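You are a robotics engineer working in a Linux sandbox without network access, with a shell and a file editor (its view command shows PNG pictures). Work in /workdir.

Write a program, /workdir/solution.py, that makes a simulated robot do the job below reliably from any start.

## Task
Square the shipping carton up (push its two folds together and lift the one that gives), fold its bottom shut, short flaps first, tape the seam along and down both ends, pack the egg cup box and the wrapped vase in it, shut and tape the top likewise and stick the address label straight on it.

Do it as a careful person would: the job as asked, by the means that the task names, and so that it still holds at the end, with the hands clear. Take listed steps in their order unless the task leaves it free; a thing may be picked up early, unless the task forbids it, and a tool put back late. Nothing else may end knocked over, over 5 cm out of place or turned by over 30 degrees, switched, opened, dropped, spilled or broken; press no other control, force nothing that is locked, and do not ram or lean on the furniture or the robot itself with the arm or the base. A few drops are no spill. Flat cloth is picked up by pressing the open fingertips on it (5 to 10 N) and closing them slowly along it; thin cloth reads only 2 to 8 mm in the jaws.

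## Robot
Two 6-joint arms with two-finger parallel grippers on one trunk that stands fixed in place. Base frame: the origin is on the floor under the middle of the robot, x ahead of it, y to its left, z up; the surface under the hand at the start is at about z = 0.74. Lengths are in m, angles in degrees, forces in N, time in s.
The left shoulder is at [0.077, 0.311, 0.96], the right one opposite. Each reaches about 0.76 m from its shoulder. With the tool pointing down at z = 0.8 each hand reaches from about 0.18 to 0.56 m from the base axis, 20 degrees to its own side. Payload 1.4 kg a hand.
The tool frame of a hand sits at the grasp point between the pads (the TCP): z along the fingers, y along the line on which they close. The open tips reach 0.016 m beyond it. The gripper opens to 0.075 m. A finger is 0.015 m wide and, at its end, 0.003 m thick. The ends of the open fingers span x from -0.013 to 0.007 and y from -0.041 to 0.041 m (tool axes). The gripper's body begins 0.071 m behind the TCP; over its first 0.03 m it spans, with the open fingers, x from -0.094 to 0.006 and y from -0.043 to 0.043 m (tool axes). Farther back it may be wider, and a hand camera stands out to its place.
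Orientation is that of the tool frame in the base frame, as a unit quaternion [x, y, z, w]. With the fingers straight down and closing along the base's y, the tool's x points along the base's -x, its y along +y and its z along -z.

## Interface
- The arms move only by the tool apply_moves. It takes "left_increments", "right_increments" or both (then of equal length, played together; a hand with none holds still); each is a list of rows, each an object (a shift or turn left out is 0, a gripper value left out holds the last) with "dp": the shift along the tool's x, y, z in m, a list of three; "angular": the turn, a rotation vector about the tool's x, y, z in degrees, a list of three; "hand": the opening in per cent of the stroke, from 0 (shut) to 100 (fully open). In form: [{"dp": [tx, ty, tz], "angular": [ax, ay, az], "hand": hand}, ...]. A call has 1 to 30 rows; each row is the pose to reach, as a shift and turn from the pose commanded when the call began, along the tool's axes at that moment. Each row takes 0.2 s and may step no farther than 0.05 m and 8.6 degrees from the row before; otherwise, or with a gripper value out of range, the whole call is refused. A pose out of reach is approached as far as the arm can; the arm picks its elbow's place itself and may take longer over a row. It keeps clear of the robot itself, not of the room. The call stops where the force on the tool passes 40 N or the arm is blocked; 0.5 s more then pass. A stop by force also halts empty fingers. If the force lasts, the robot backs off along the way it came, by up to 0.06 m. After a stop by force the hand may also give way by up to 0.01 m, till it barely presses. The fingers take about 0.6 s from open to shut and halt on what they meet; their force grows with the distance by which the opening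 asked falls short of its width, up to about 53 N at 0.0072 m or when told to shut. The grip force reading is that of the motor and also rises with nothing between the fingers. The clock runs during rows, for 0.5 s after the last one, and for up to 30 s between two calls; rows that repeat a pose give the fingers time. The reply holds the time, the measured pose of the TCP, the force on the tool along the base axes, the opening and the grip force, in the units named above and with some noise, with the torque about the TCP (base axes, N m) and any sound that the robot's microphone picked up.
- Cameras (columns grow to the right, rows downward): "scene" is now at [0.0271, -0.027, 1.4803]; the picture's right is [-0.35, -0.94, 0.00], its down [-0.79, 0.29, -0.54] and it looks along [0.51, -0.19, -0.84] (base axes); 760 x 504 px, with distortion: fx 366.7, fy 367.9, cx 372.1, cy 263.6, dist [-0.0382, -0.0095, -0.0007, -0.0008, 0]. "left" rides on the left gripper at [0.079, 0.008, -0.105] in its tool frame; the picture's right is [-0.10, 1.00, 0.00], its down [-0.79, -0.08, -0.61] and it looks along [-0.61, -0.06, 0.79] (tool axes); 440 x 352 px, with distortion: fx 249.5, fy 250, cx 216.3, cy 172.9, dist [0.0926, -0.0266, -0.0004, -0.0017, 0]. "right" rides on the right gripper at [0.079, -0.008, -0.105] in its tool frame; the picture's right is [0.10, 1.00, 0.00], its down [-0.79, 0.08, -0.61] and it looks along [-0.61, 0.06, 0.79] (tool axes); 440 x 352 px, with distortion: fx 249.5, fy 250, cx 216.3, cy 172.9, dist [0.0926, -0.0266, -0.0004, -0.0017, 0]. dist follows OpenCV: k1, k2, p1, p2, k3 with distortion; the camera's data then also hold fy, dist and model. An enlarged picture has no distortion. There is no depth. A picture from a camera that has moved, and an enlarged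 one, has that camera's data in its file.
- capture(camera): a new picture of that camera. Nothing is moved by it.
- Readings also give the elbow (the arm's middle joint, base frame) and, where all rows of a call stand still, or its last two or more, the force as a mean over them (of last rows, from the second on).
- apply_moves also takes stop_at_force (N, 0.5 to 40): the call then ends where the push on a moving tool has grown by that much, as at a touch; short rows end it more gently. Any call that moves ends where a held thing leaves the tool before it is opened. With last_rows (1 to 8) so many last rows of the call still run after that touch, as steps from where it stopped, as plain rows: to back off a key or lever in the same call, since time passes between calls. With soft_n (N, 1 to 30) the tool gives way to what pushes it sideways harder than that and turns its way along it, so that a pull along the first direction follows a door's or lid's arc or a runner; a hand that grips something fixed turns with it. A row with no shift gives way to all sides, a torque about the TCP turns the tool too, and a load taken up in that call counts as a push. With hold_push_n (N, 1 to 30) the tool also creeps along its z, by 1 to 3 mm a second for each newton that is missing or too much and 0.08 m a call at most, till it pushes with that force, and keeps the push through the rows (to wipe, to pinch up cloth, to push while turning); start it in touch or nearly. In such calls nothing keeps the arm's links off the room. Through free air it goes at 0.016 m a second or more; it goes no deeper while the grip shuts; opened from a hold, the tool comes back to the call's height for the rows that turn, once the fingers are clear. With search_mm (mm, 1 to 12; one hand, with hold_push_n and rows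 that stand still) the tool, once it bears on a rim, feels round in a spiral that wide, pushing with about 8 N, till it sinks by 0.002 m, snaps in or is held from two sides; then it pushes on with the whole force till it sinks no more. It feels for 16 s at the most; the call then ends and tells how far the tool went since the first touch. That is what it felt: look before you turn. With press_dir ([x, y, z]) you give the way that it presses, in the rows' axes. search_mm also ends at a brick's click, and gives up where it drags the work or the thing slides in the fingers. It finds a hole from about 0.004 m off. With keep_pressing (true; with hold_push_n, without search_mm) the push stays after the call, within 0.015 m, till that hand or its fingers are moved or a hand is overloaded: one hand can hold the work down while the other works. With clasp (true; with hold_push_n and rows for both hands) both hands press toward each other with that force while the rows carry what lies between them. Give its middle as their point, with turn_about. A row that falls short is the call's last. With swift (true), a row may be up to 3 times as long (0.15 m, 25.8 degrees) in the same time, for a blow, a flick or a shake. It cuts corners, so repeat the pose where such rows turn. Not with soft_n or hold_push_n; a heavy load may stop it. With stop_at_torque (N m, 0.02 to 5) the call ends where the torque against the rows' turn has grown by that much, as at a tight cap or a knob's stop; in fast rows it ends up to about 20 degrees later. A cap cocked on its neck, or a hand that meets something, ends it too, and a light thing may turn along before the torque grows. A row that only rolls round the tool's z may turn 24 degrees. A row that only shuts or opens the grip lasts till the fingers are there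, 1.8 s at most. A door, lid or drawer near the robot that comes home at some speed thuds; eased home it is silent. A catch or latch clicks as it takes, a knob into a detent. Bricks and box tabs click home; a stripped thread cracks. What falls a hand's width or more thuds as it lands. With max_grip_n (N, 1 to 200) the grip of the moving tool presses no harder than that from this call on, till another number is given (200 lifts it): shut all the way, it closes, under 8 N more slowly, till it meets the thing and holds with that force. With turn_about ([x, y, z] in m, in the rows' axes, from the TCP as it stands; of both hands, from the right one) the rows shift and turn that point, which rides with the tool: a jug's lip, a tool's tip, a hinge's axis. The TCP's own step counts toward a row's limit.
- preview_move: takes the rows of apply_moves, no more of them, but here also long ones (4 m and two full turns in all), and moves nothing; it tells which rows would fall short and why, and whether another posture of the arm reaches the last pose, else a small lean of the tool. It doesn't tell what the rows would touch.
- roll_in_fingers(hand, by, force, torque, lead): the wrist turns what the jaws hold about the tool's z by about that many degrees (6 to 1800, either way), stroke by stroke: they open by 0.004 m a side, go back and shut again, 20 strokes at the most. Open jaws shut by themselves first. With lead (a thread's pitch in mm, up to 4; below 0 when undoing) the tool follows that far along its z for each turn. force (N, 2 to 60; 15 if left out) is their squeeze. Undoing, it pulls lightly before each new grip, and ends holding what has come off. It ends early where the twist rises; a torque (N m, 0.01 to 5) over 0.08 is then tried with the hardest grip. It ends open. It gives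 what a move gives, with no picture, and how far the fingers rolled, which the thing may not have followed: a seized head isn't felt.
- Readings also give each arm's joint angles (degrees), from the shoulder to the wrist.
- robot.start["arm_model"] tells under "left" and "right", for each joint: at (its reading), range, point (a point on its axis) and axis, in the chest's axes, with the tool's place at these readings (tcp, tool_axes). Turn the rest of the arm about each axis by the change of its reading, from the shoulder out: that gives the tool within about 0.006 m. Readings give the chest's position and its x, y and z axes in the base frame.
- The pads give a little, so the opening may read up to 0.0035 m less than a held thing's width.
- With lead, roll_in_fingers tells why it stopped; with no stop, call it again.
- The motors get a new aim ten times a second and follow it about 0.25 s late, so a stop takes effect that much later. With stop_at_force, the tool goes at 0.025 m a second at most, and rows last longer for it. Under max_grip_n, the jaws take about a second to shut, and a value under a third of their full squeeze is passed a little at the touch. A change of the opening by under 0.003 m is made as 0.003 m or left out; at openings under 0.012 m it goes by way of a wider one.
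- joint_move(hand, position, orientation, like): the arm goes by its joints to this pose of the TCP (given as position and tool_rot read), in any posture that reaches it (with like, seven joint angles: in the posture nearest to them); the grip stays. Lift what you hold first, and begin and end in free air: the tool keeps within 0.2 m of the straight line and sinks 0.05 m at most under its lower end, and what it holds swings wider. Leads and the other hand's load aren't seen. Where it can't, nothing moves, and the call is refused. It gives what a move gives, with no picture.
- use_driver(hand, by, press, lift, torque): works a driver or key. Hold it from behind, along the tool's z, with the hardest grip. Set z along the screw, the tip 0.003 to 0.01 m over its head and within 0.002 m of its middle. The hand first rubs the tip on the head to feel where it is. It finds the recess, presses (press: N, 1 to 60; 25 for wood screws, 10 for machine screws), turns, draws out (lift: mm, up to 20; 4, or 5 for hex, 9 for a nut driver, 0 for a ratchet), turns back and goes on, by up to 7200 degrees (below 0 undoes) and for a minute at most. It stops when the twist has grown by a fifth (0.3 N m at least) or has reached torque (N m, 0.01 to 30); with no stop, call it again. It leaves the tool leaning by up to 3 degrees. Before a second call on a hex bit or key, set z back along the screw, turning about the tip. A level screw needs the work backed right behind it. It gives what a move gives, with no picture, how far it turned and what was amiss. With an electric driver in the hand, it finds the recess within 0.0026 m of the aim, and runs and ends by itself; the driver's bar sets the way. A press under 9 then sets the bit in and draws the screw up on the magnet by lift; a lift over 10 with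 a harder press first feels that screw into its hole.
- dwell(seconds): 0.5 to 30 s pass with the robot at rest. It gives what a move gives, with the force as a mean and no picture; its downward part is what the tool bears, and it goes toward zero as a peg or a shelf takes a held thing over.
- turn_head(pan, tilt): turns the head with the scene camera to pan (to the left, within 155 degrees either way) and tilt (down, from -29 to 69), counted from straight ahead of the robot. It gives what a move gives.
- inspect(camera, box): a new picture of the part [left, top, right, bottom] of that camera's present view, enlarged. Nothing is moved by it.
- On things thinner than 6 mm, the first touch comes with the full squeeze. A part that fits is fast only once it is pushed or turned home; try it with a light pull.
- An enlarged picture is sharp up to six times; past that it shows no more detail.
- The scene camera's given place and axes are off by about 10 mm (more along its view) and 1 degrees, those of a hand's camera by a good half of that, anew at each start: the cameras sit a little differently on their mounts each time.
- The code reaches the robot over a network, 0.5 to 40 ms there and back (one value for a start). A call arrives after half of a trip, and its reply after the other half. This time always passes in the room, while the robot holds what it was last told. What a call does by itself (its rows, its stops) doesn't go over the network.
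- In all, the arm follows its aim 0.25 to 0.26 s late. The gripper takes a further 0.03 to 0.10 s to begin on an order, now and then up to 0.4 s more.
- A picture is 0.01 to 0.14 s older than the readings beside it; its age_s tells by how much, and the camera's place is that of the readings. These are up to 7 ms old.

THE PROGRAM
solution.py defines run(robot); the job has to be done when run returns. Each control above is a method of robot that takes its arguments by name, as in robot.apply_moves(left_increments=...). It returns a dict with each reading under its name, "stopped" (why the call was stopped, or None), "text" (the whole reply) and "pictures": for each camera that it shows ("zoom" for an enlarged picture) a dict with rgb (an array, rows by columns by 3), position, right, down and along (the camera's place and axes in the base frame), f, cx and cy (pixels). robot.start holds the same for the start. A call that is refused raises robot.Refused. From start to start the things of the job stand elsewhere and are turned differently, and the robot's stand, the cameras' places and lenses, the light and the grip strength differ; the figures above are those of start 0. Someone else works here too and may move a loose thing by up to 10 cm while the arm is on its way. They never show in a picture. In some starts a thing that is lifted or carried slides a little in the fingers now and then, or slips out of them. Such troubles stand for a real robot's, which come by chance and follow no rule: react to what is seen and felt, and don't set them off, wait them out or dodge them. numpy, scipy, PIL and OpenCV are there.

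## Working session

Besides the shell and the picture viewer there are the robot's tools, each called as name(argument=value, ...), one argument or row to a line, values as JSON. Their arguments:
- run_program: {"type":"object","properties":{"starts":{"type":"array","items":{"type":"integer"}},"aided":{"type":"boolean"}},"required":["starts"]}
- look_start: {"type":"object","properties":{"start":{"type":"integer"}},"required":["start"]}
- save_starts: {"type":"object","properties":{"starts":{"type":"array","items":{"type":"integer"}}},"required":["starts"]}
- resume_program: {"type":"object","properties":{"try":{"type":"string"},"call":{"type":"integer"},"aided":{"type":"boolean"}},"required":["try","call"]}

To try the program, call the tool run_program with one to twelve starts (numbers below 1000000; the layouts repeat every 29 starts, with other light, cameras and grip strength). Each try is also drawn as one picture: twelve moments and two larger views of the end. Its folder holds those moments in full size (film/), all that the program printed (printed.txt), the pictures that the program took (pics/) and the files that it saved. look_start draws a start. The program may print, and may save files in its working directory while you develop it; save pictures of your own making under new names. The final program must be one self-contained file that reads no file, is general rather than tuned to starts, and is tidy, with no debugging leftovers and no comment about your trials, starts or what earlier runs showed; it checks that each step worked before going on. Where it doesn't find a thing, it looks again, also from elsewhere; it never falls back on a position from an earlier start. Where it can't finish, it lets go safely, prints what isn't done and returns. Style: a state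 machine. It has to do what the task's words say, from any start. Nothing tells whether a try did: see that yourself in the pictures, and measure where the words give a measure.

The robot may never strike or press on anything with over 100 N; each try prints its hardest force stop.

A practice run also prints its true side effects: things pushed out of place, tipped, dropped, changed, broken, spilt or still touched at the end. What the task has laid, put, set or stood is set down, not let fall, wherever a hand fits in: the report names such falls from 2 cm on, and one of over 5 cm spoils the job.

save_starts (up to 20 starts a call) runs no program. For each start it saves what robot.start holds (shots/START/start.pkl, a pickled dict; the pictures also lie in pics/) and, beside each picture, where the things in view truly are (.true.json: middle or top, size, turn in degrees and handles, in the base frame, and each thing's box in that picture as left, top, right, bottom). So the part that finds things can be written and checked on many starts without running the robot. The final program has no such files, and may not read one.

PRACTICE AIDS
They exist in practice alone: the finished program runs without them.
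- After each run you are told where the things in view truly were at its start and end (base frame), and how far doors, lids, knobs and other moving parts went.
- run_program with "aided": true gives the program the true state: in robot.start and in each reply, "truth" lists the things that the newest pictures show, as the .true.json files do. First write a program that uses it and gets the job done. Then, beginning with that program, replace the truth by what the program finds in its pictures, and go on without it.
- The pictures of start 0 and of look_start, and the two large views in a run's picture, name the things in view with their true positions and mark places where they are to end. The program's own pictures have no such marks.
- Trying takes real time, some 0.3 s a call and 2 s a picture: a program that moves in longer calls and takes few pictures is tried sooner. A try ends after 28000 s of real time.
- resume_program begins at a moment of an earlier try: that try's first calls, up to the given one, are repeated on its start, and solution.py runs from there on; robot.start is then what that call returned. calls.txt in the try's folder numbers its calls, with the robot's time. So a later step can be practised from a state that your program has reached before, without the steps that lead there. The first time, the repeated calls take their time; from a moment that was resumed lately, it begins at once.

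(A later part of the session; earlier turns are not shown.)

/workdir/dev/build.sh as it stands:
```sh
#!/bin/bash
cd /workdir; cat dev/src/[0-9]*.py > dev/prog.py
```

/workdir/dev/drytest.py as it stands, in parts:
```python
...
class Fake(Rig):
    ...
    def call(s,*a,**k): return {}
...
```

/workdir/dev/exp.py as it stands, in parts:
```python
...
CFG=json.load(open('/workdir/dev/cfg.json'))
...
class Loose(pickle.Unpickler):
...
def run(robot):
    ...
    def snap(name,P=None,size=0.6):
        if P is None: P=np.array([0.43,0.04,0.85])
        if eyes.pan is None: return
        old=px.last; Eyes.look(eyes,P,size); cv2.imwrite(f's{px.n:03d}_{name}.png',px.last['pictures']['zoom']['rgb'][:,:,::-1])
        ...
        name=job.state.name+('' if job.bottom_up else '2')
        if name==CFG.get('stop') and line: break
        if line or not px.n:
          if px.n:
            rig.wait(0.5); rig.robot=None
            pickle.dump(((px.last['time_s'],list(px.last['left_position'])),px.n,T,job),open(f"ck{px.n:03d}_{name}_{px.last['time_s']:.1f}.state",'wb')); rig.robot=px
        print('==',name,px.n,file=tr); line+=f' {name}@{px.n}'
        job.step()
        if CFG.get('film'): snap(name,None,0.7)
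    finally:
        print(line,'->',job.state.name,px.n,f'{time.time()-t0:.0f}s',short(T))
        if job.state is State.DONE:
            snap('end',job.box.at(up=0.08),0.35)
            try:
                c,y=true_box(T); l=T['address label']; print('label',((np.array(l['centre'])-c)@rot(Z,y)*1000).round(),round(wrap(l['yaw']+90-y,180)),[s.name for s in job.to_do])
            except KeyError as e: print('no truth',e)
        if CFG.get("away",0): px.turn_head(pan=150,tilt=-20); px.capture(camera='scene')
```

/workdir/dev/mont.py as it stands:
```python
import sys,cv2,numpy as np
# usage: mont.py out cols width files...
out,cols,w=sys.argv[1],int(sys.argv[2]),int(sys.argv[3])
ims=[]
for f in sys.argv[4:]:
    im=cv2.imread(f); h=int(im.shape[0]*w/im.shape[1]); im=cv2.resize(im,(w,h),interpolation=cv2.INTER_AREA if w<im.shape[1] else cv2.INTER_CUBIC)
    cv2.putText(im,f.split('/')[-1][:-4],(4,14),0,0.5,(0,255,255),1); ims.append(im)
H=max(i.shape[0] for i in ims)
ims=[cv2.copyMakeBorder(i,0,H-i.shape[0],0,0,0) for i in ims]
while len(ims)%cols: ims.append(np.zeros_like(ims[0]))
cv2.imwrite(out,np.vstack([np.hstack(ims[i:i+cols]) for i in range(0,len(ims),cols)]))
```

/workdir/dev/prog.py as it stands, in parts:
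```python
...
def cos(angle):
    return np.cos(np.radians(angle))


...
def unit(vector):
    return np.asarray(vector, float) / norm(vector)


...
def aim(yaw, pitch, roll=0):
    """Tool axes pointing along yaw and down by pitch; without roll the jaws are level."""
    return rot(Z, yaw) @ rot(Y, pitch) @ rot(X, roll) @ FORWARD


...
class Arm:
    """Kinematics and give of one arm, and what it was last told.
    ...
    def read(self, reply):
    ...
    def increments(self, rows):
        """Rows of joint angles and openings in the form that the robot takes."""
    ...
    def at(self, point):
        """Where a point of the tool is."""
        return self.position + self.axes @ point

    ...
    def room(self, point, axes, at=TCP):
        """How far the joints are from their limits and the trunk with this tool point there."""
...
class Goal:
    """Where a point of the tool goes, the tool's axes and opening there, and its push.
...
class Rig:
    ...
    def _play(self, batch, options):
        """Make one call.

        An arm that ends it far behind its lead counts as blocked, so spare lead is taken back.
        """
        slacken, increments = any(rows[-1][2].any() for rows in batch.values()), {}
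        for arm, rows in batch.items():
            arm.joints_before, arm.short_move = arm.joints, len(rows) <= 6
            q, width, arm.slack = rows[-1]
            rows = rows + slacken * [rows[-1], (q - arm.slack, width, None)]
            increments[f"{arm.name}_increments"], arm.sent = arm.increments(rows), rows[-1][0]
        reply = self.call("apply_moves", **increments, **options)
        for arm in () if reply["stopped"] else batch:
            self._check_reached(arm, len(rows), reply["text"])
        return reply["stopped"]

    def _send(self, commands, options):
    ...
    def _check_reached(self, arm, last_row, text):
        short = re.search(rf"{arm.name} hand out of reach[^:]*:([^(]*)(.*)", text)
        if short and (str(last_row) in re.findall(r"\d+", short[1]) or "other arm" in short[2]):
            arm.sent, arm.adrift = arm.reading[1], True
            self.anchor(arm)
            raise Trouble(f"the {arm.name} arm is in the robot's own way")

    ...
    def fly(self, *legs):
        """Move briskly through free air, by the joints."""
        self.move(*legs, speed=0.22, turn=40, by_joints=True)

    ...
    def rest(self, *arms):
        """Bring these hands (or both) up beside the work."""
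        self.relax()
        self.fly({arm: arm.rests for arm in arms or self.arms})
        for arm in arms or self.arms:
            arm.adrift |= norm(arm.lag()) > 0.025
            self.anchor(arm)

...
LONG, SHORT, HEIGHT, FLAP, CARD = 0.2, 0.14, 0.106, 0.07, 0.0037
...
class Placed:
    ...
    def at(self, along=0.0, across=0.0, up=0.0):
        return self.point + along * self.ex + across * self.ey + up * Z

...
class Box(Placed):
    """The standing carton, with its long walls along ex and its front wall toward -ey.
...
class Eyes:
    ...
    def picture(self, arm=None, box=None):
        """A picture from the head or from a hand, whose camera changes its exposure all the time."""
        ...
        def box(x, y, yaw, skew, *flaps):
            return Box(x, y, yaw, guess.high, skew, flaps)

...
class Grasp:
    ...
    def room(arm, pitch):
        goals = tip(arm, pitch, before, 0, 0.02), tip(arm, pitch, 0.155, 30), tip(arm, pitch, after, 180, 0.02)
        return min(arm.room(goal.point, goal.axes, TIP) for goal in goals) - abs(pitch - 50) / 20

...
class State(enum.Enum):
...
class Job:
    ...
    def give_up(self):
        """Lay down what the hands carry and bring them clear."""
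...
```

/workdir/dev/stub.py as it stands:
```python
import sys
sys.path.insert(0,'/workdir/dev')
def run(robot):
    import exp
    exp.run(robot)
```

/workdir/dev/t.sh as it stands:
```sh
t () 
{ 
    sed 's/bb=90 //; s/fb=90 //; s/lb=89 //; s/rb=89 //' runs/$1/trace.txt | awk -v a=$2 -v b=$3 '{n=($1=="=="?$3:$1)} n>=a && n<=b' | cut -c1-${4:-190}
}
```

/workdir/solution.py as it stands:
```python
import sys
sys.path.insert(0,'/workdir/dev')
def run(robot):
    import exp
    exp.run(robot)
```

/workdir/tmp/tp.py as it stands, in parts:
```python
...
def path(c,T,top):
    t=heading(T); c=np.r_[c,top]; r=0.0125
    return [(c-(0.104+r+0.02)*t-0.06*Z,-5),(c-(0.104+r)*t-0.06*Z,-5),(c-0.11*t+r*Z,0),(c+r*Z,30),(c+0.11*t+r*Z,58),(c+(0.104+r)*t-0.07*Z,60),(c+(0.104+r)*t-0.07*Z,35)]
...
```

```bash
cd /workdir && python3 - <<'E'
import sys
sys.path.insert(0,'dev'); from ed import sub
sub('30','''        slacken, increments = any(rows[-1][2].any() for rows in batch.values()), {}
        for arm, rows in batch.items():
            arm.joints_before, arm.short_move = arm.joints, len(rows) <= 6
            q, width, arm.slack = rows[-1]
            rows = rows + slacken * [rows[-1], (q - arm.slack, width, None)]
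            increments[f"{arm.name}_increments"], arm.sent = arm.increments(rows), rows[-1][0]
        reply = self.call("apply_moves", **increments, **options)
        for arm in () if reply["stopped"] else batch:
            self._check_reached(arm, len(rows), reply["text"])
        return reply["stopped"]
''','''        slacken, steps = any(rows[-1][2].any() for rows in batch.values()), {}
        for arm, rows in batch.items():
            arm.joints_before, arm.short_move = arm.joints, len(rows) <= 6
            q, width, arm.slack = rows[-1]
            rows = rows + slacken * [rows[-1], (q - arm.slack, width, None)]
            steps[arm], arm.sent = arm.increments(rows), rows[-1][0]
        reply = self.call("apply_moves", **{f"{arm.name}_increments": steps[arm] for arm in steps}, **options)
        if not reply["stopped"]:
            for arm in steps:
                self._check_reached(arm, len(steps[arm]), reply["text"])
        return reply["stopped"]
''')
s=open('dev/exp.py').read()
s=s.replace('''        if CFG.get('film'): snap(name,None,0.7)
    finally:''','''        if CFG.get('film'): snap(name,None,0.7)
      if job.state is not State.DONE and not CFG.get('stop'): print('== GIVE_UP',px.n,file=tr); job.give_up()
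    finally:''')
open('dev/exp.py','w').write(s)
E
sh dev/build.sh; python3 dev/unused.py; echo '{"snap":{},"visits":5,"film":1,"away":1}' > dev/cfg.json; cp dev/stub.py solution.py; cat dev/drytest.py | head -60; ls runs | tail -15
```

```text
def run
local shape part
local shape part
long lines []
"run the skills against an ideal robot, print least joint room per source line"
import sys,traceback,collections; sys.path.insert(0,'/workdir/dev')
import prog
from prog import *
class Fake(Rig):
    def __init__(s):
        s.left,s.right=s.arms=Arm('left'),Arm('right'); s.sounds='snap'; s.rooms=collections.OrderedDict()
        for a in s.arms: a.joints=a.solve(np.array([0.33,0.36*a.side,1.0]),aim(-10*a.side,55)); a.reading=(None,a.joints); a.sent=a.joints; a.stay(); a.position,a.axes=a.wanted; a.width=0.004; a.lo,a.hi=a.low,a.high
    def call(s,*a,**k): return {}
    def heard(s,x): return True
    def _send(s,commands,options):
        f=[f for f in traceback.extract_stack() if f.filename.endswith('prog.py') and f.lineno>Path.row.__code__.co_firstlineno+20]
        for a,rows in commands.items():
            for q,w in rows:
                m=np.r_[q-a.lo,a.hi-q,q[2]-26,max(69+a.side*q[0],35-q[1])]
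                if f:
                    k=(f[-1].name,f[-1].lineno,a.name[0]); s.rooms[k]=min(s.rooms.get(k,(99,'')),(round(m.min()),'0- 1- 2- 3- 4- 5- 0+ 1+ 2+ 3+ 4+ 5+ E B'.split()[m.argmin()]))
            a.sent=rows[-1][0]; a.position,a.axes=a.wanted; a.joints=a.solve(*a.wanted)
    def report(s,below=8):
        print('  ',[(k,v) for k,v in s.rooms.items() if v[0]<below]); s.rooms.clear()
def least(f,*a,width=0.004):
    r=Fake(); r.left.width=r.right.width=width
    for arm in r.arms: arm.low=arm.low-30; arm.high=arm.high+30
    try: f(r,*a)
    except Trouble as e: return (-99,'')
    k=min(r.rooms,key=r.rooms.get); return r.rooms[k]+(k[1],k[2])
def t(f,*a,width=0.004):
    r=Fake(); r.left.width=r.right.width=width
    try: f(r,*a)
    except Trouble as e: print('TROUBLE',e,[x.lineno for x in traceback.extract_tb(e.__traceback__)][1:3])
    print(f.__name__,end=''); r.report()
133_start1173
134_start1174
134_start1175
134_start1176
134_start1177
134_start1178
134_start1180
134_start1181
134_start1184
134_start1185
134_start1186
134_start1187
134_start1188
135_start1175
136_start1175
```

```bash
cd /workdir && ls runs/134_*/s*_end.png; python3 dev/mont.py tmp/c.png 4 450 runs/134_*/s*_end.png
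```

```text
runs/134_start1174/s842_end.png
runs/134_start1175/s787_end.png
runs/134_start1176/s756_end.png
runs/134_start1178/s741_end.png
runs/134_start1181/s748_end.png
runs/134_start1184/s723_end.png
runs/134_start1185/s730_end.png
runs/134_start1187/s744_end.png
```

View /workdir/tmp/c.png

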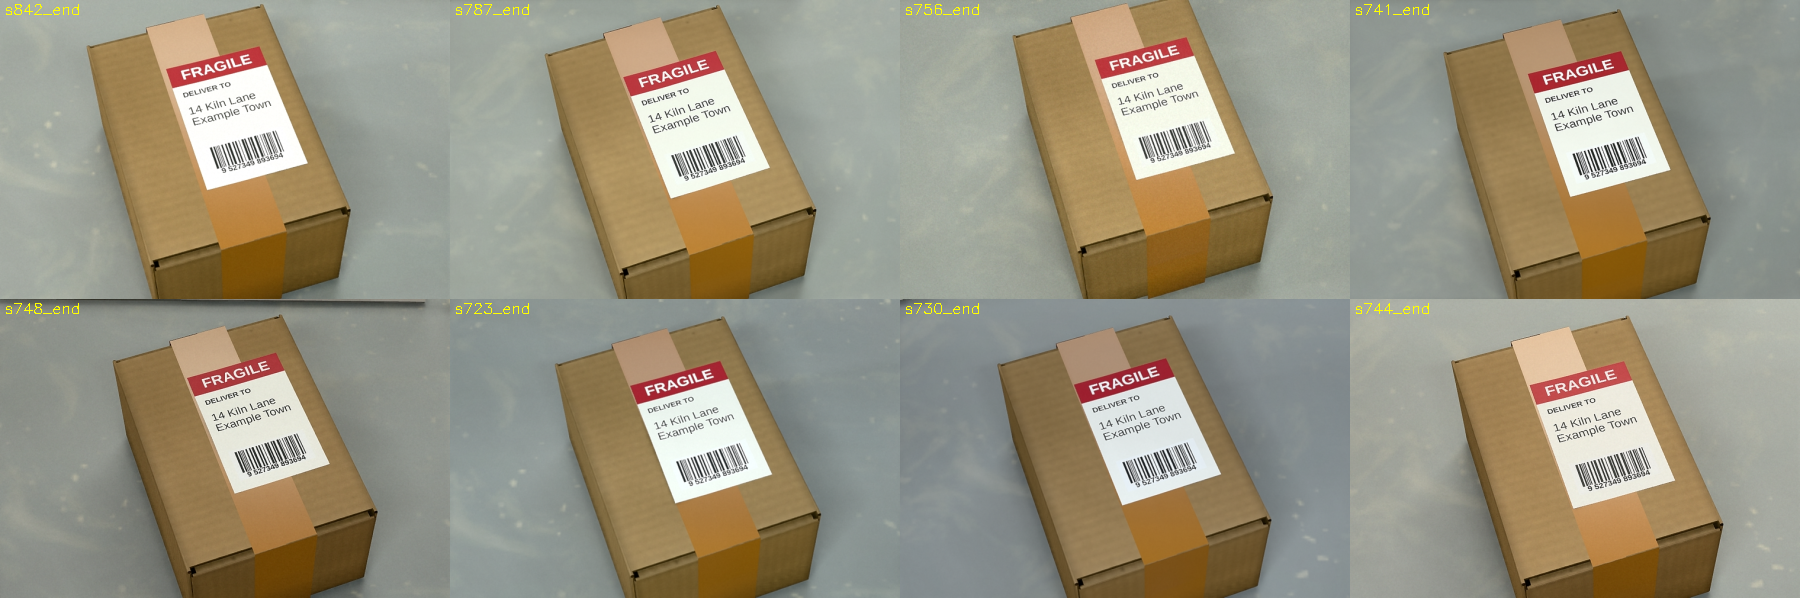

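```bash
cd /workdir && . dev/t.sh; grep -n "snap" runs/134_start1176/trace.txt | cut -c1-170; grep -n "snap" runs/134_start1177/trace.txt | cut -c1-170
```

```text
322:370 roll:1990 | r [0.365,0.046,0.851] d[0,8,6] r2 F[-6,2,-5] w21.8 ~snap
535:606 roll:1990 | r [0.54,-0.054,0.8] d[-5,-3,-3] r1 F[8,-3,-4] w22.0 ~rip, snap, rip
570:645 roll:1990 | r [0.349,0.036,0.788] d[2,-2,0] r0 F[-7,2,-2] w21.8 ~snap, rip
575:651 roll:1990 | r [0.348,0.041,0.788] d[-2,4,0] r1 F[-6,1,-4] w21.8 ~snap
318:369 roll:1990 | r [0.356,0.047,0.852] d[1,7,7] r2 F[-7,3,-5] w21.8 ~snap
529:603 roll:1990 | r [0.539,-0.052,0.801] d[-4,0,-2] r1 F[6,-2,-5] w21.8 ~rip, snap, rip
565:643 roll:1990 | r [0.348,0.038,0.79] d[3,-1,2] r1 F[-6,1,-2] w21.8 ~snap, rip
570:649 roll:1990 | r [0.346,0.039,0.79] d[-2,1,1] r0 F[-6,3,-4] w21.8 ~snap
```

```bash
cd /workdir && . dev/t.sh; t 134_start1176 596 622 150; echo; t 134_start1178 575 600 150 | head -40; for d in runs/13[34]_*; do echo $d $(awk '/== TAPE_UP/{f=1} /== TAPE_ALONG/{f=0; printf " | "} f&&/~/{split($0,a,"~"); printf "[%s]", a[2]}' $d/trace.txt); done
```

```text
596 hold:2005 | l [0.403,0.014,0.894] d[2,1,1] r1 F[-1,-1,1] w44.8
597 hold:2008 | l [0.407,0.012,0.853] d[6,-2,0] r1 F[0,0,16] w44.3
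598 approach:2025 | r [0.576,-0.069,0.851] d[-9,0,-10] r2 F[-2,0,-5] w21.8
599 approach:2026 | r [0.624,-0.072,1.064] d[0,1,-4] r1 F[-1,0,-4] w21.8
600 approach:2026 | r [0.625,-0.074,1.065] d[1,-1,-2] r0 F[0,0,-5] w21.8
601 gun_in_hand False [ 0.109 -0.008  0.54 ]true out 0.103 deep -0.011 swing 1
602 find_the_end:2030 | r [0.585,-0.066,0.813] d[6,1,10] r1 F[0,0,-3] w21.8
603 find_the_end:2031 | r [0.617,-0.075,1.027] d[1,0,8] r1 F[0,0,-3] w21.8
604 find_the_end:2031 | r [0.616,-0.076,1.017] d[0,0,-1] r0 F[0,1,-3] w21.8
605 find_the_end:2032 | l [0.408,0.011,0.854] d[7,-2,1] r1 F[-2,2,15] w44.3 | r [0.543,-0.055,0.788] d[-9,0,-15] r2 F[6,-1,-4] w21.8
606 roll:1990 | r [0.54,-0.054,0.8] d[-5,-3,-3] r1 F[8,-3,-4] w22.0 ~rip, snap, rip
== TAPE_UP2 608
609 roll:1990 | r [0.54,-0.05,0.811] d[-2,0,-4] r0 F[6,-2,-5] w22.0 ~rip
610 roll:1990 | r [0.54,-0.05,0.822] d[-1,0,-5] r0 F[4,-2,-6] w22.0
611 roll:1990 | r [0.541,-0.05,0.838] d[-1,0,-1] r0 F[4,-2,-5] w22.0 ~rip
612 roll:1990 | r [0.531,-0.042,0.853] d[-11,8,9] r2 F[2,-1,-3] w22.0 ~rip
613 up_the_end:2045 | l [0.406,0.012,0.853] d[5,-2,0] r1 F[0,1,16] w44.3 | r [0.5,-0.037,0.856] d[-12,-1,-8] r3 F[2,0,-4] w21.8
614 up_the_end:2046 | r [0.549,-0.044,1.074] d[1,1,-4] r1 F[2,0,-4] w21.8
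615 up_the_end:2047 | r [0.508,-0.04,0.853] d[-3,-4,-10] r1 F[1,0,0] w21.8 ~rip
== TAPE_ALONG2 617
618 roll:1990 | r [0.507,-0.034,0.853] d[6,-3,-1] r1 F[2,0,1] w21.8
619 roll:1990 | r [0.485,-0.02,0.853] d[4,2,0] r0 F[2,0,1] w21.8 ~rip
620 roll:1990 | r [0.46,-0.013,0.853] d[0,0,0] r0 F[3,0,2] w21.8 ~rip
621 unhold:2020 | l [0.403,0.012,0.918] d[10,-5,12] r3 F[1,0,0] w44.8
622 along_the_seam:2057 | l [0.529,0.159,0.913] d[8,2,3] r2 F[-2,-1,0] w0.0

== SET_GUN2 575
576 find_box ([0.443, -0.007], -23) skew 0 flaps [95.0, 92.0, 55.0, 55.0] err [1.0, -0.0] 0.1 bt=52 ft=52 lt=87 lw=89 rt=87 front [0.415, -0.074, 0.79
577 hold:2004 | l [0.396,0.011,0.925] d[-2,-1,-3] r0 F[-2,1,-1] w44.9
578 hold:2005 | l [0.397,0.015,0.893] d[-1,3,0] r1 F[0,-1,1] w44.9
579 hold:2008 | l [0.4,0.011,0.851] d[2,-2,-2] r0 F[0,-1,12] w44.4
580 approach:2025 | r [0.574,-0.066,0.852] d[-9,1,-9] r1 F[-4,0,-5] w21.9
581 approach:2026 | r [0.624,-0.068,1.07] d[1,1,6] r1 F[-4,0,-4] w21.9
582 approach:2026 | r [0.623,-0.069,1.068] d[1,-1,4] r0 F[-2,0,-2] w21.9
583 approach:2026 | r [0.623,-0.069,1.066] d[1,0,3] r0 F[0,1,-4] w21.9
584 gun_in_hand False [ 0.105 -0.006 -3.225]true out 0.097 deep -0.007 swing -3
585 find_the_end:2030 | r [0.571,-0.067,0.799] d[-6,-3,-4] r2 F[0,-1,-3] w21.9
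586 find_the_end:2031 | r [0.615,-0.074,1.014] d[1,-1,1] r0 F[2,0,-4] w21.9
587 find_the_end:2032 | l [0.401,0.01,0.851] d[4,-2,-2] r1 F[-2,0,15] w44.4 | r [0.543,-0.052,0.793] d[-7,1,-10] r2 F[6,-1,-4] w21.9 ~rip
588 roll:1990 | r [0.54,-0.051,0.801] d[-3,-1,-2] r1 F[8,-2,-5] w21.9
== TAPE_UP2 590
591 roll:1990 | r [0.539,-0.051,0.811] d[-2,-2,-4] r0 F[6,-3,-5] w21.9 ~rip
592 roll:1990 | r [0.54,-0.05,0.826] d[-1,-1,-1] r0 F[6,-2,-6] w21.9 ~rip
593 roll:1990 | r [0.541,-0.047,0.838] d[0,2,-1] r1 F[6,-2,-7] w21.9
594 roll:1990 | r [0.528,-0.041,0.856] d[-13,8,12] r2 F[1,0,-3] w21.9
595 up_the_end:2045 | l [0.399,0.011,0.85] d[2,-2,-3] r0 F[-1,-1,17] w44.4 | r [0.5,-0.038,0.856] d[-11,-1,-7] r3 F[2,0,-3] w21.9 ~rip
596 up_the_end:2046 | r [0.55,-0.046,1.071] d[3,-2,-3] r1 F[4,1,-4] w21.9
597 up_the_end:2047 | r [0.513,-0.04,0.854] d[2,-4,-9] r1 F[2,0,2] w21.9
== TAPE_ALONG2 599
600 roll:1990 | r [0.505,-0.035,0.853] d[6,-4,-1] r1 F[2,0,2] w21.9
runs/133_start1017 [rip][rip][rip][rip] | [rip][rip][rip] |
runs/133_start1160 [rip][rip][rip][rip] | [rip][rip][rip] |
runs/133_start1166 [rip][rip][rip][rip] | [rip][rip][rip] |
runs/133_start1167 [rip][rip] | [rip][rip][rip][rip] |
runs/133_start1169 [rip][rip][rip][rip] | [rip][rip][rip][rip] |
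runs/133_start1170 [rip][rip][rip] | [rip][rip][rip] |
runs/133_start1172 [rip][rip][rip] | [rip][rip][rip][rip] |
runs/133_start1173 [rip][rip][rip][rip] | [rip][rip][rip] |
runs/134_start1174 [rip][rip][rip] | [rip][rip][rip] |
runs/134_start1175 [rip][rip][rip][rip] | [rip][rip][rip] |
runs/134_start1176 [rip][rip] | [rip][rip][rip][rip] |
runs/134_start1177 [rip][rip][rip][rip] | [rip][rip][rip] |
runs/134_start1178 [rip][rip][rip][rip] | [rip][rip][rip] |
runs/134_start1180
runs/134_start1181 [rip][rip][rip] | [rip][rip][rip] |
runs/134_start1184 [rip][rip][rip] | [rip][rip] |
runs/134_start1185 [rip][rip][rip][rip] | [rip][rip][rip] |
runs/134_start1186 [rip][rip][rip][rip][rip] |
runs/134_start1187 [rip][rip][rip] | [rip][rip][rip] |
runs/134_start1188 [rip][rip] |
```

```bash
cd /workdir; ls runs/134_start1176 | grep -v "^ck\|^s[0-9]"; ls runs/134_start1176/film
```

```text
calls.txt
film
film.png
log.state
pics
printed.txt
solution.py
texts.txt
trace.txt
00_0s.png
01_42s.png
02_78s.png
03_115s.png
04_164s.png
05_249s.png
06_396s.png
07_544s.png
08_711s.png
09_834s.png
10_977s.png
11_1033s.png
```

View /workdir/runs/134_start1176/film.png

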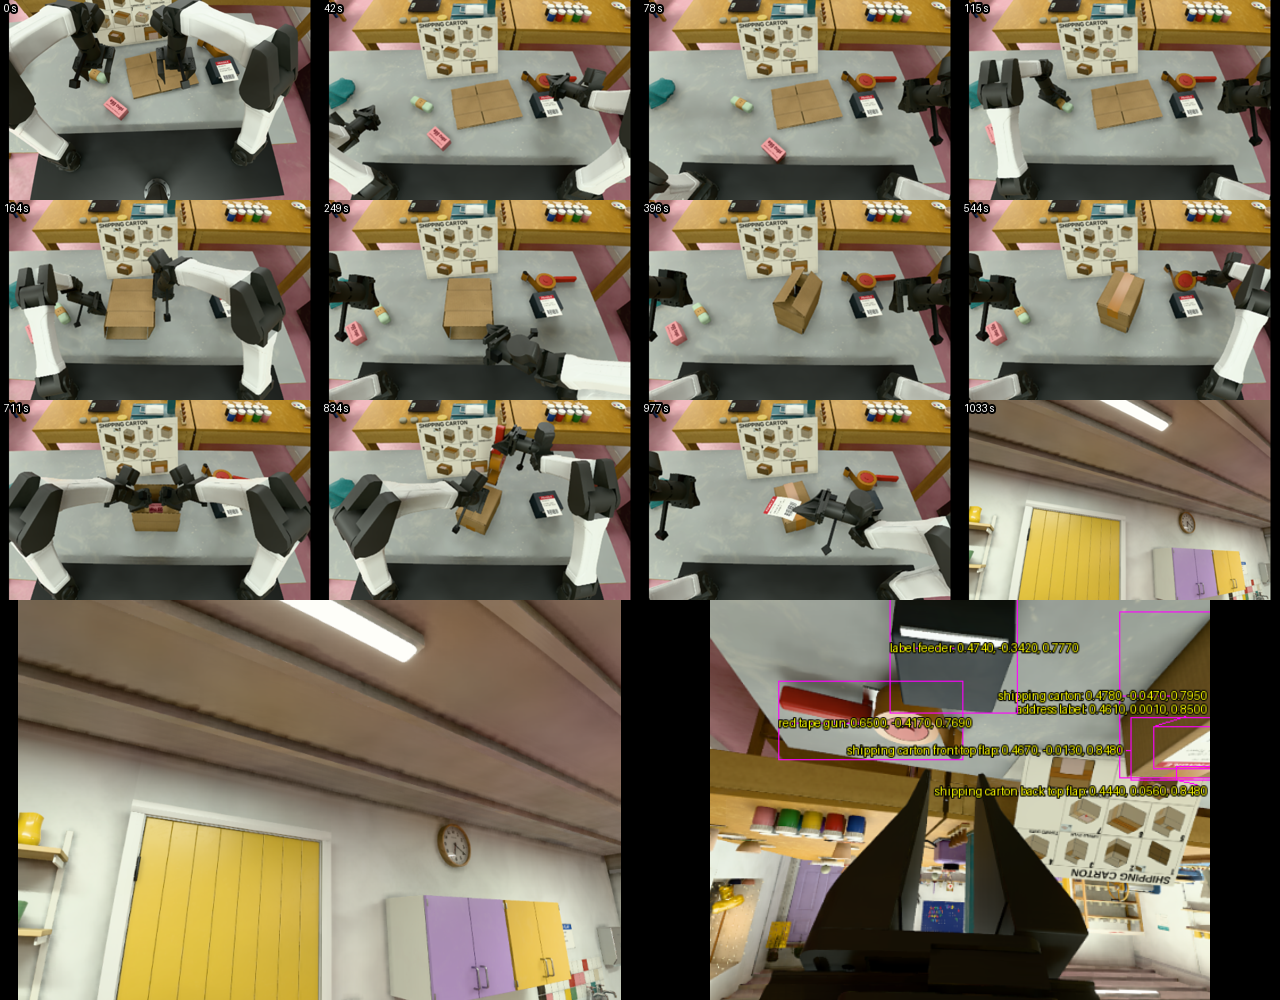

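```bash
cd /workdir && cat dev/src/10_geometry.py | sed -n 1,103p; sed -n 1,120p dev/src/48_eyes.py
```

```text
"""Square up, tape, pack and label a shipping carton with two arms.

The file holds, in this order: geometry, a model of the soft arms, the layer that moves them,
vision (shapes fitted to colour outlines), the handling skills and the state machine of the job.
Lengths are in metres, angles in degrees, forces in newtons, all in the robot's base frame.
"""
import collections
import contextlib
import enum
import itertools
import re

import cv2
import numpy as np
from scipy.optimize import least_squares, minimize
from scipy.spatial.transform import Rotation

X, Y, Z = np.eye(3)
TABLE = 0.74


class Trouble(Exception):
    """A step did not go as planned."""


class GunMoved(Trouble):
    """The tape gun is no longer where it was seen, though the robot has not touched it."""


# ------------------------------------------------------------------------------------ geometry

def sin(angle):
    return np.sin(np.radians(angle))


def cos(angle):
    return np.cos(np.radians(angle))


def atan2(y, x):
    return np.degrees(np.arctan2(y, x))


def wrap(angle, period=360):
    return (angle + period / 2) % period - period / 2


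def norm(vector):
    return float(np.linalg.norm(vector))


def unit(vector):
    return np.asarray(vector, float) / norm(vector)


def heading(yaw):
    """The level unit vector at this yaw."""
    return np.array([cos(yaw), sin(yaw), 0.0])


def yaw_of(vector):
    return atan2(vector[1], vector[0])


def at_height(point, z):
    return np.array([point[0], point[1], z])


def rot(axis, angle):
    x, y, z = unit(axis)
    cross = np.array([[0, -z, y], [z, 0, -x], [-y, x, 0]])
    return np.eye(3) + sin(angle) * cross + (1 - cos(angle)) * cross @ cross


def rotvec(matrix):
    return Rotation.from_matrix(matrix).as_rotvec(degrees=True)


def turned(vector):
    return Rotation.from_rotvec(vector, degrees=True).as_matrix()


def angle_between(first, second):
    return norm(rotvec(first @ second.T))


def frame(z, x=None, y=None):
    """Axes with this z, and with x or y as near as can be to the one given."""
    z = unit(z)
    if x is None:
        x = np.cross(y, z)
    x = unit(x - z * (z @ x))
    return np.column_stack([x, np.cross(z, x), z])


FORWARD = frame(X, x=-Z)


def aim(yaw, pitch, roll=0):
    """Tool axes pointing along yaw and down by pitch; without roll the jaws are level."""
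    return rot(Z, yaw) @ rot(Y, pitch) @ rot(X, roll) @ FORWARD


# ------------------------------------------------------------------------------ finding things

class Eyes:
    """Takes pictures and finds the things of the job in them."""

    TILT = 57
    PANS = (0, 20, -20)

    def __init__(self, rig):
        self.rig, self.pan, self.backdrop = rig, None, None
        self.lenses = {name: (shot["f"], shot["cx"], shot["cy"], *shot["rgb"].shape[1::-1])
                       for name, shot in rig.robot.start["pictures"].items()}
        self.mounts, self.grey = {name: np.zeros(6) for name in self.lenses}, None

    def picture(self, arm=None, box=None):
        """A picture from the head or from a hand, whose camera changes its exposure all the time."""
        camera = arm.name if arm else "scene"
        box = box or [0, 0, *self.lenses[camera][3:]]
        shot = self.rig.call("inspect", camera=camera, box=box)["pictures"]["zoom"]
        if self.grey is None:
            self.grey = table_grey(shot["rgb"])
        picture = Picture(shot, table_grey(shot["rgb"]) if arm else self.grey, arm)
        picture.place(self.mounts[camera])
        if not arm:
            picture.hide(link for arm in self.rig.arms for link in arm.links())
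        return picture

    def overview(self, pan=0):
        if pan != self.pan:
            self.rig.call("turn_head", pan=pan, tilt=self.TILT)
        picture = self.picture()
        self.pan, self.head = pan, picture.given
        return picture

    def look(self, point, size):
        """An enlarged picture from the head, `size` wide at the point."""
        f, cx, cy, width, height = self.lenses["scene"]
        x, y, z = (point - self.head[0]) @ self.head[1]
        half = min(size * f / z / width, 1) * np.array([width, height]) / 2
        middle = np.clip([cx + f * x / z, cy + f * y / z], half, [width, height] - half)
        return self.picture(box=[int(value) for value in (*(middle - half), *(middle + half))])

    def search(self, name, guesses, measure):
        """Try the guesses that an overview gives, turning the head if none of them holds."""
        for pan in self.PANS:
            for guess in itertools.islice(guesses(self.overview(pan)), 3):
                found = measure(guess)
                if found:
                    if pan:
                        self.overview()
                    return found
        self.overview()
        raise Trouble(f"the {name} is not to be seen")

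    @staticmethod
    def patches(picture, mask, high, length, width):
        """The patches on the table that are of about this size, the likeliest first."""
        def misfit(blob):
            return abs(np.log(max(blob.length, 1e-3) / length)) + abs(np.log(max(blob.width, 1e-3) / width))

        return sorted((blob for blob in picture.blobs(mask, TABLE + high)
                       if 0.1 < blob.centre[0] < 1 and abs(blob.centre[1]) < 0.8 and misfit(blob) < 1),
                      key=misfit)

    # The carton

    def card(self, picture):
        score = picture.coloured(BROWN)
        if self.backdrop and not picture.arm:
            score[picture.borrow(*self.backdrop)] = 0
        return score

    def note_backdrop(self, flat):
        """Remember what else is brown, so that it is not taken for the carton."""
        picture = self.overview()
        other = (picture.coloured(BROWN) > 0) > cv2.dilate(picture.outline(flat.shape()), disc(4))
        self.backdrop = picture.matrix, cv2.dilate(other.astype(np.uint8), disc(3))

    def measure_tube(self, guess, free=True):
        picture = self.look(guess.centre + 0.04 * Z, 0.7)
        score, fits = self.card(picture), []
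        for angle in (guess.angle, 2, 45, 85) if free else (guess.angle,):
            fits.append(picture.fit(score, lambda *values: Tube(*values).shape(),
                                    (*guess.point[:2], guess.yaw, angle), (0.03, 0.03, 10, 15 if free else 0.1)))
        fit = max(fits, key=lambda fit: fit.fill - fit.spill - (not -10 < fit.values[3] < 130))
        if fit.fill < 0.9 or fit.spill > 0.15 or not -10 < fit.values[3] < 130:
            return None
        tube = Tube(*fit.values)
        return tube if free else self.right_way_round(picture, tube)

    @staticmethod
    def right_way_round(picture, flat):
        """The slits between the flaps of a flat carton show which fold is which."""
        def slit(along):
            across = np.r_[np.linspace(-0.11, -0.065, 12), np.linspace(0.065, 0.11, 12)]
            values = picture.sample(picture.value, np.array(
                [[flat.at(along + step, side, 0.011) for side in across]
                 for step in np.linspace(-0.01, 0.01, 21)]))
            return np.mean(1 - values.min(0) / np.median(values, axis=0))

        if slit(SHORT) > slit(LONG):
            return flat
        return Tube(*flat.at(LONG + SHORT)[:2], wrap(flat.yaw + 180))

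    def find_flat(self):
        def guesses(picture):
            for blob in self.patches(picture, self.card(picture) > 0, 0.007, 0.345, 0.25):
                yield Tube(*(blob.centre - 0.17 * heading(blob.yaw))[:2], blob.yaw)

        return self.search("flat carton", guesses, lambda guess: self.measure_tube(guess, free=False))

    def find_tube(self, guess):
        """The lying carton, however far it is open."""
        def guesses(picture):
            for blob in self.patches(picture, self.card(picture) > 0, 0.05, 0.33, 0.3):
                yield Tube(*(guess.point + blob.centre - guess.centre)[:2], guess.yaw, guess.angle)

        return self.measure_tube(guess) or self.search("carton", guesses, self.measure_tube)

    def measure_box(self, guess):
```

```bash
cd /workdir && cat > tmp/farlook.py <<'E'
import sys; sys.path.insert(0,'/workdir/dev')
from prog import *
a=Arm('left'); box=Box(0.45,0.02,22,Box.ON_BOTTOM)
wall=box.at(LONG/2,0,0.055); n=box.ex
res=[]
for x in np.arange(0.5,0.66,0.03):
  for y in np.arange(0.16,0.36,0.03):
    for z in (0.9,0.95):
      for yaw in range(-90,31,15):
        for pitch in (0,20,40,60,80):
          for roll in (-90,-45,0,45,90):
            ax=aim(yaw,pitch,roll); p=np.array([x,y,z])
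            cam=p+ax@[0.079,0.008,-0.105]; al=ax@[-0.61,-0.06,0.79]
            d=wall-cam
            if unit(d)@al<cos(27) or cam[2]<0.83: continue
            if (ax.T@unit(d))[0]>-0.62 and abs((ax.T@unit(d))[1])<0.3: pass
            s=-unit(d)@n
            if s<0.4: continue
            r=a.room(p,ax)
            if r>=8: res.append((round(s,2),round(x,2),round(y,2),z,yaw,pitch,roll,round(r),np.round(cam,2),np.round(ax.T@unit(d),2)))
res.sort(key=lambda r:-r[0])
for r in res[:15]: print(r)
E
python3 tmp/farlook.py
```

```text
(np.float64(0.77), np.float64(0.65), np.float64(0.16), 0.9, -75, 0, 90, 12, array([0.7 , 0.28, 0.91]), array([-0.71, -0.38,  0.6 ]))
(np.float64(0.75), np.float64(0.65), np.float64(0.19), 0.9, -75, 0, 90, 9, array([0.7 , 0.31, 0.91]), array([-0.68, -0.35,  0.64]))
(np.float64(0.72), np.float64(0.62), np.float64(0.16), 0.9, -75, 0, 90, 12, array([0.67, 0.28, 0.91]), array([-0.64, -0.4 ,  0.65]))
(np.float64(0.71), np.float64(0.65), np.float64(0.16), 0.9, -75, 40, 45, 11, array([0.68, 0.28, 0.93]), array([-0.49, -0.42,  0.76]))
(np.float64(0.71), np.float64(0.65), np.float64(0.19), 0.95, -75, 0, 90, 9, array([0.7 , 0.31, 0.96]), array([-0.64, -0.48,  0.6 ]))
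(np.float64(0.7), np.float64(0.62), np.float64(0.19), 0.9, -75, 0, 90, 8, array([0.67, 0.31, 0.91]), array([-0.61, -0.37,  0.7 ]))
(np.float64(0.7), np.float64(0.65), np.float64(0.22), 0.9, -75, 20, 45, 8, array([0.68, 0.35, 0.89]), array([-0.43, -0.45,  0.78]))
(np.float64(0.68), np.float64(0.65), np.float64(0.19), 0.9, -60, 0, 90, 21, array([0.67, 0.32, 0.91]), array([-0.76, -0.36,  0.53]))
(np.float64(0.66), np.float64(0.62), np.float64(0.19), 0.9, -75, 20, 45, 16, array([0.65, 0.32, 0.89]), array([-0.38, -0.43,  0.82]))
(np.float64(0.66), np.float64(0.65), np.float64(0.22), 0.9, -60, 0, 90, 22, array([0.67, 0.35, 0.91]), array([-0.75, -0.34,  0.57]))
(np.float64(0.65), np.float64(0.62), np.float64(0.16), 0.9, -75, 40, 45, 13, array([0.65, 0.28, 0.93]), array([-0.45, -0.35,  0.82]))
(np.float64(0.65), np.float64(0.62), np.float64(0.19), 0.95, -75, 0, 90, 8, array([0.67, 0.31, 0.96]), array([-0.57, -0.5 ,  0.65]))
(np.float64(0.65), np.float64(0.65), np.float64(0.25), 0.9, -60, 0, 90, 19, array([0.67, 0.38, 0.91]), array([-0.74, -0.31,  0.6 ]))
(np.float64(0.64), np.float64(0.59), np.float64(0.16), 0.9, -75, 0, 90, 12, array([0.64, 0.28, 0.91]), array([-0.56, -0.42,  0.71]))
(np.float64(0.63), np.float64(0.62), np.float64(0.16), 0.9, -60, 0, 90, 16, array([0.64, 0.29, 0.91]), array([-0.72, -0.41,  0.56]))
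```

```bash
cd /workdir && python3 - <<'E'
s=open('dev/exp.py').read()
s=s.replace('''        if CFG.get("away",0):''','''            if CFG.get('far'):
                try:
                    via={rig.left:Goal([0.5,0.3,0.98],aim(-60,10,60),0.075)}
                    rig.fly(via,{rig.left:Goal([0.59,0.18,0.9],aim(-75,0,90),0.075)}); eyes.picture(rig.left); cv2.imwrite('far.png',px.last['pictures']['zoom']['rgb'][:,:,::-1]); rig.fly(via); rig.rest()
                except Trouble as e: print('far',e)
        if CFG.get("away",0):''')
open('dev/exp.py','w').write(s)
E
echo '{"snap":{},"visits":6,"film":1,"away":1,"far":1}' > dev/cfg.json; python3 -c "
import ast;ast.parse(open('/workdir/dev/exp.py').read())"; tail -14 dev/exp.py
```

```text
      if job.state is not State.DONE and not CFG.get('stop'): print('== GIVE_UP',px.n,file=tr); job.give_up()
    finally:
        print(line,'->',job.state.name,px.n,f'{time.time()-t0:.0f}s',short(T))
        if job.state is State.DONE:
            snap('end',job.box.at(up=0.08),0.35)
            try:
                c,y=true_box(T); l=T['address label']; print('label',((np.array(l['centre'])-c)@rot(Z,y)*1000).round(),round(wrap(l['yaw']+90-y,180)),[s.name for s in job.to_do])
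            except KeyError as e: print('no truth',e)
            if CFG.get('far'):
                try:
                    via={rig.left:Goal([0.5,0.3,0.98],aim(-60,10,60),0.075)}
                    rig.fly(via,{rig.left:Goal([0.59,0.18,0.9],aim(-75,0,90),0.075)}); eyes.picture(rig.left); cv2.imwrite('far.png',px.last['pictures']['zoom']['rgb'][:,:,::-1]); rig.fly(via); rig.rest()
                except Trouble as e: print('far',e)
        if CFG.get("away",0): px.turn_head(pan=150,tilt=-20); px.capture(camera='scene')
```

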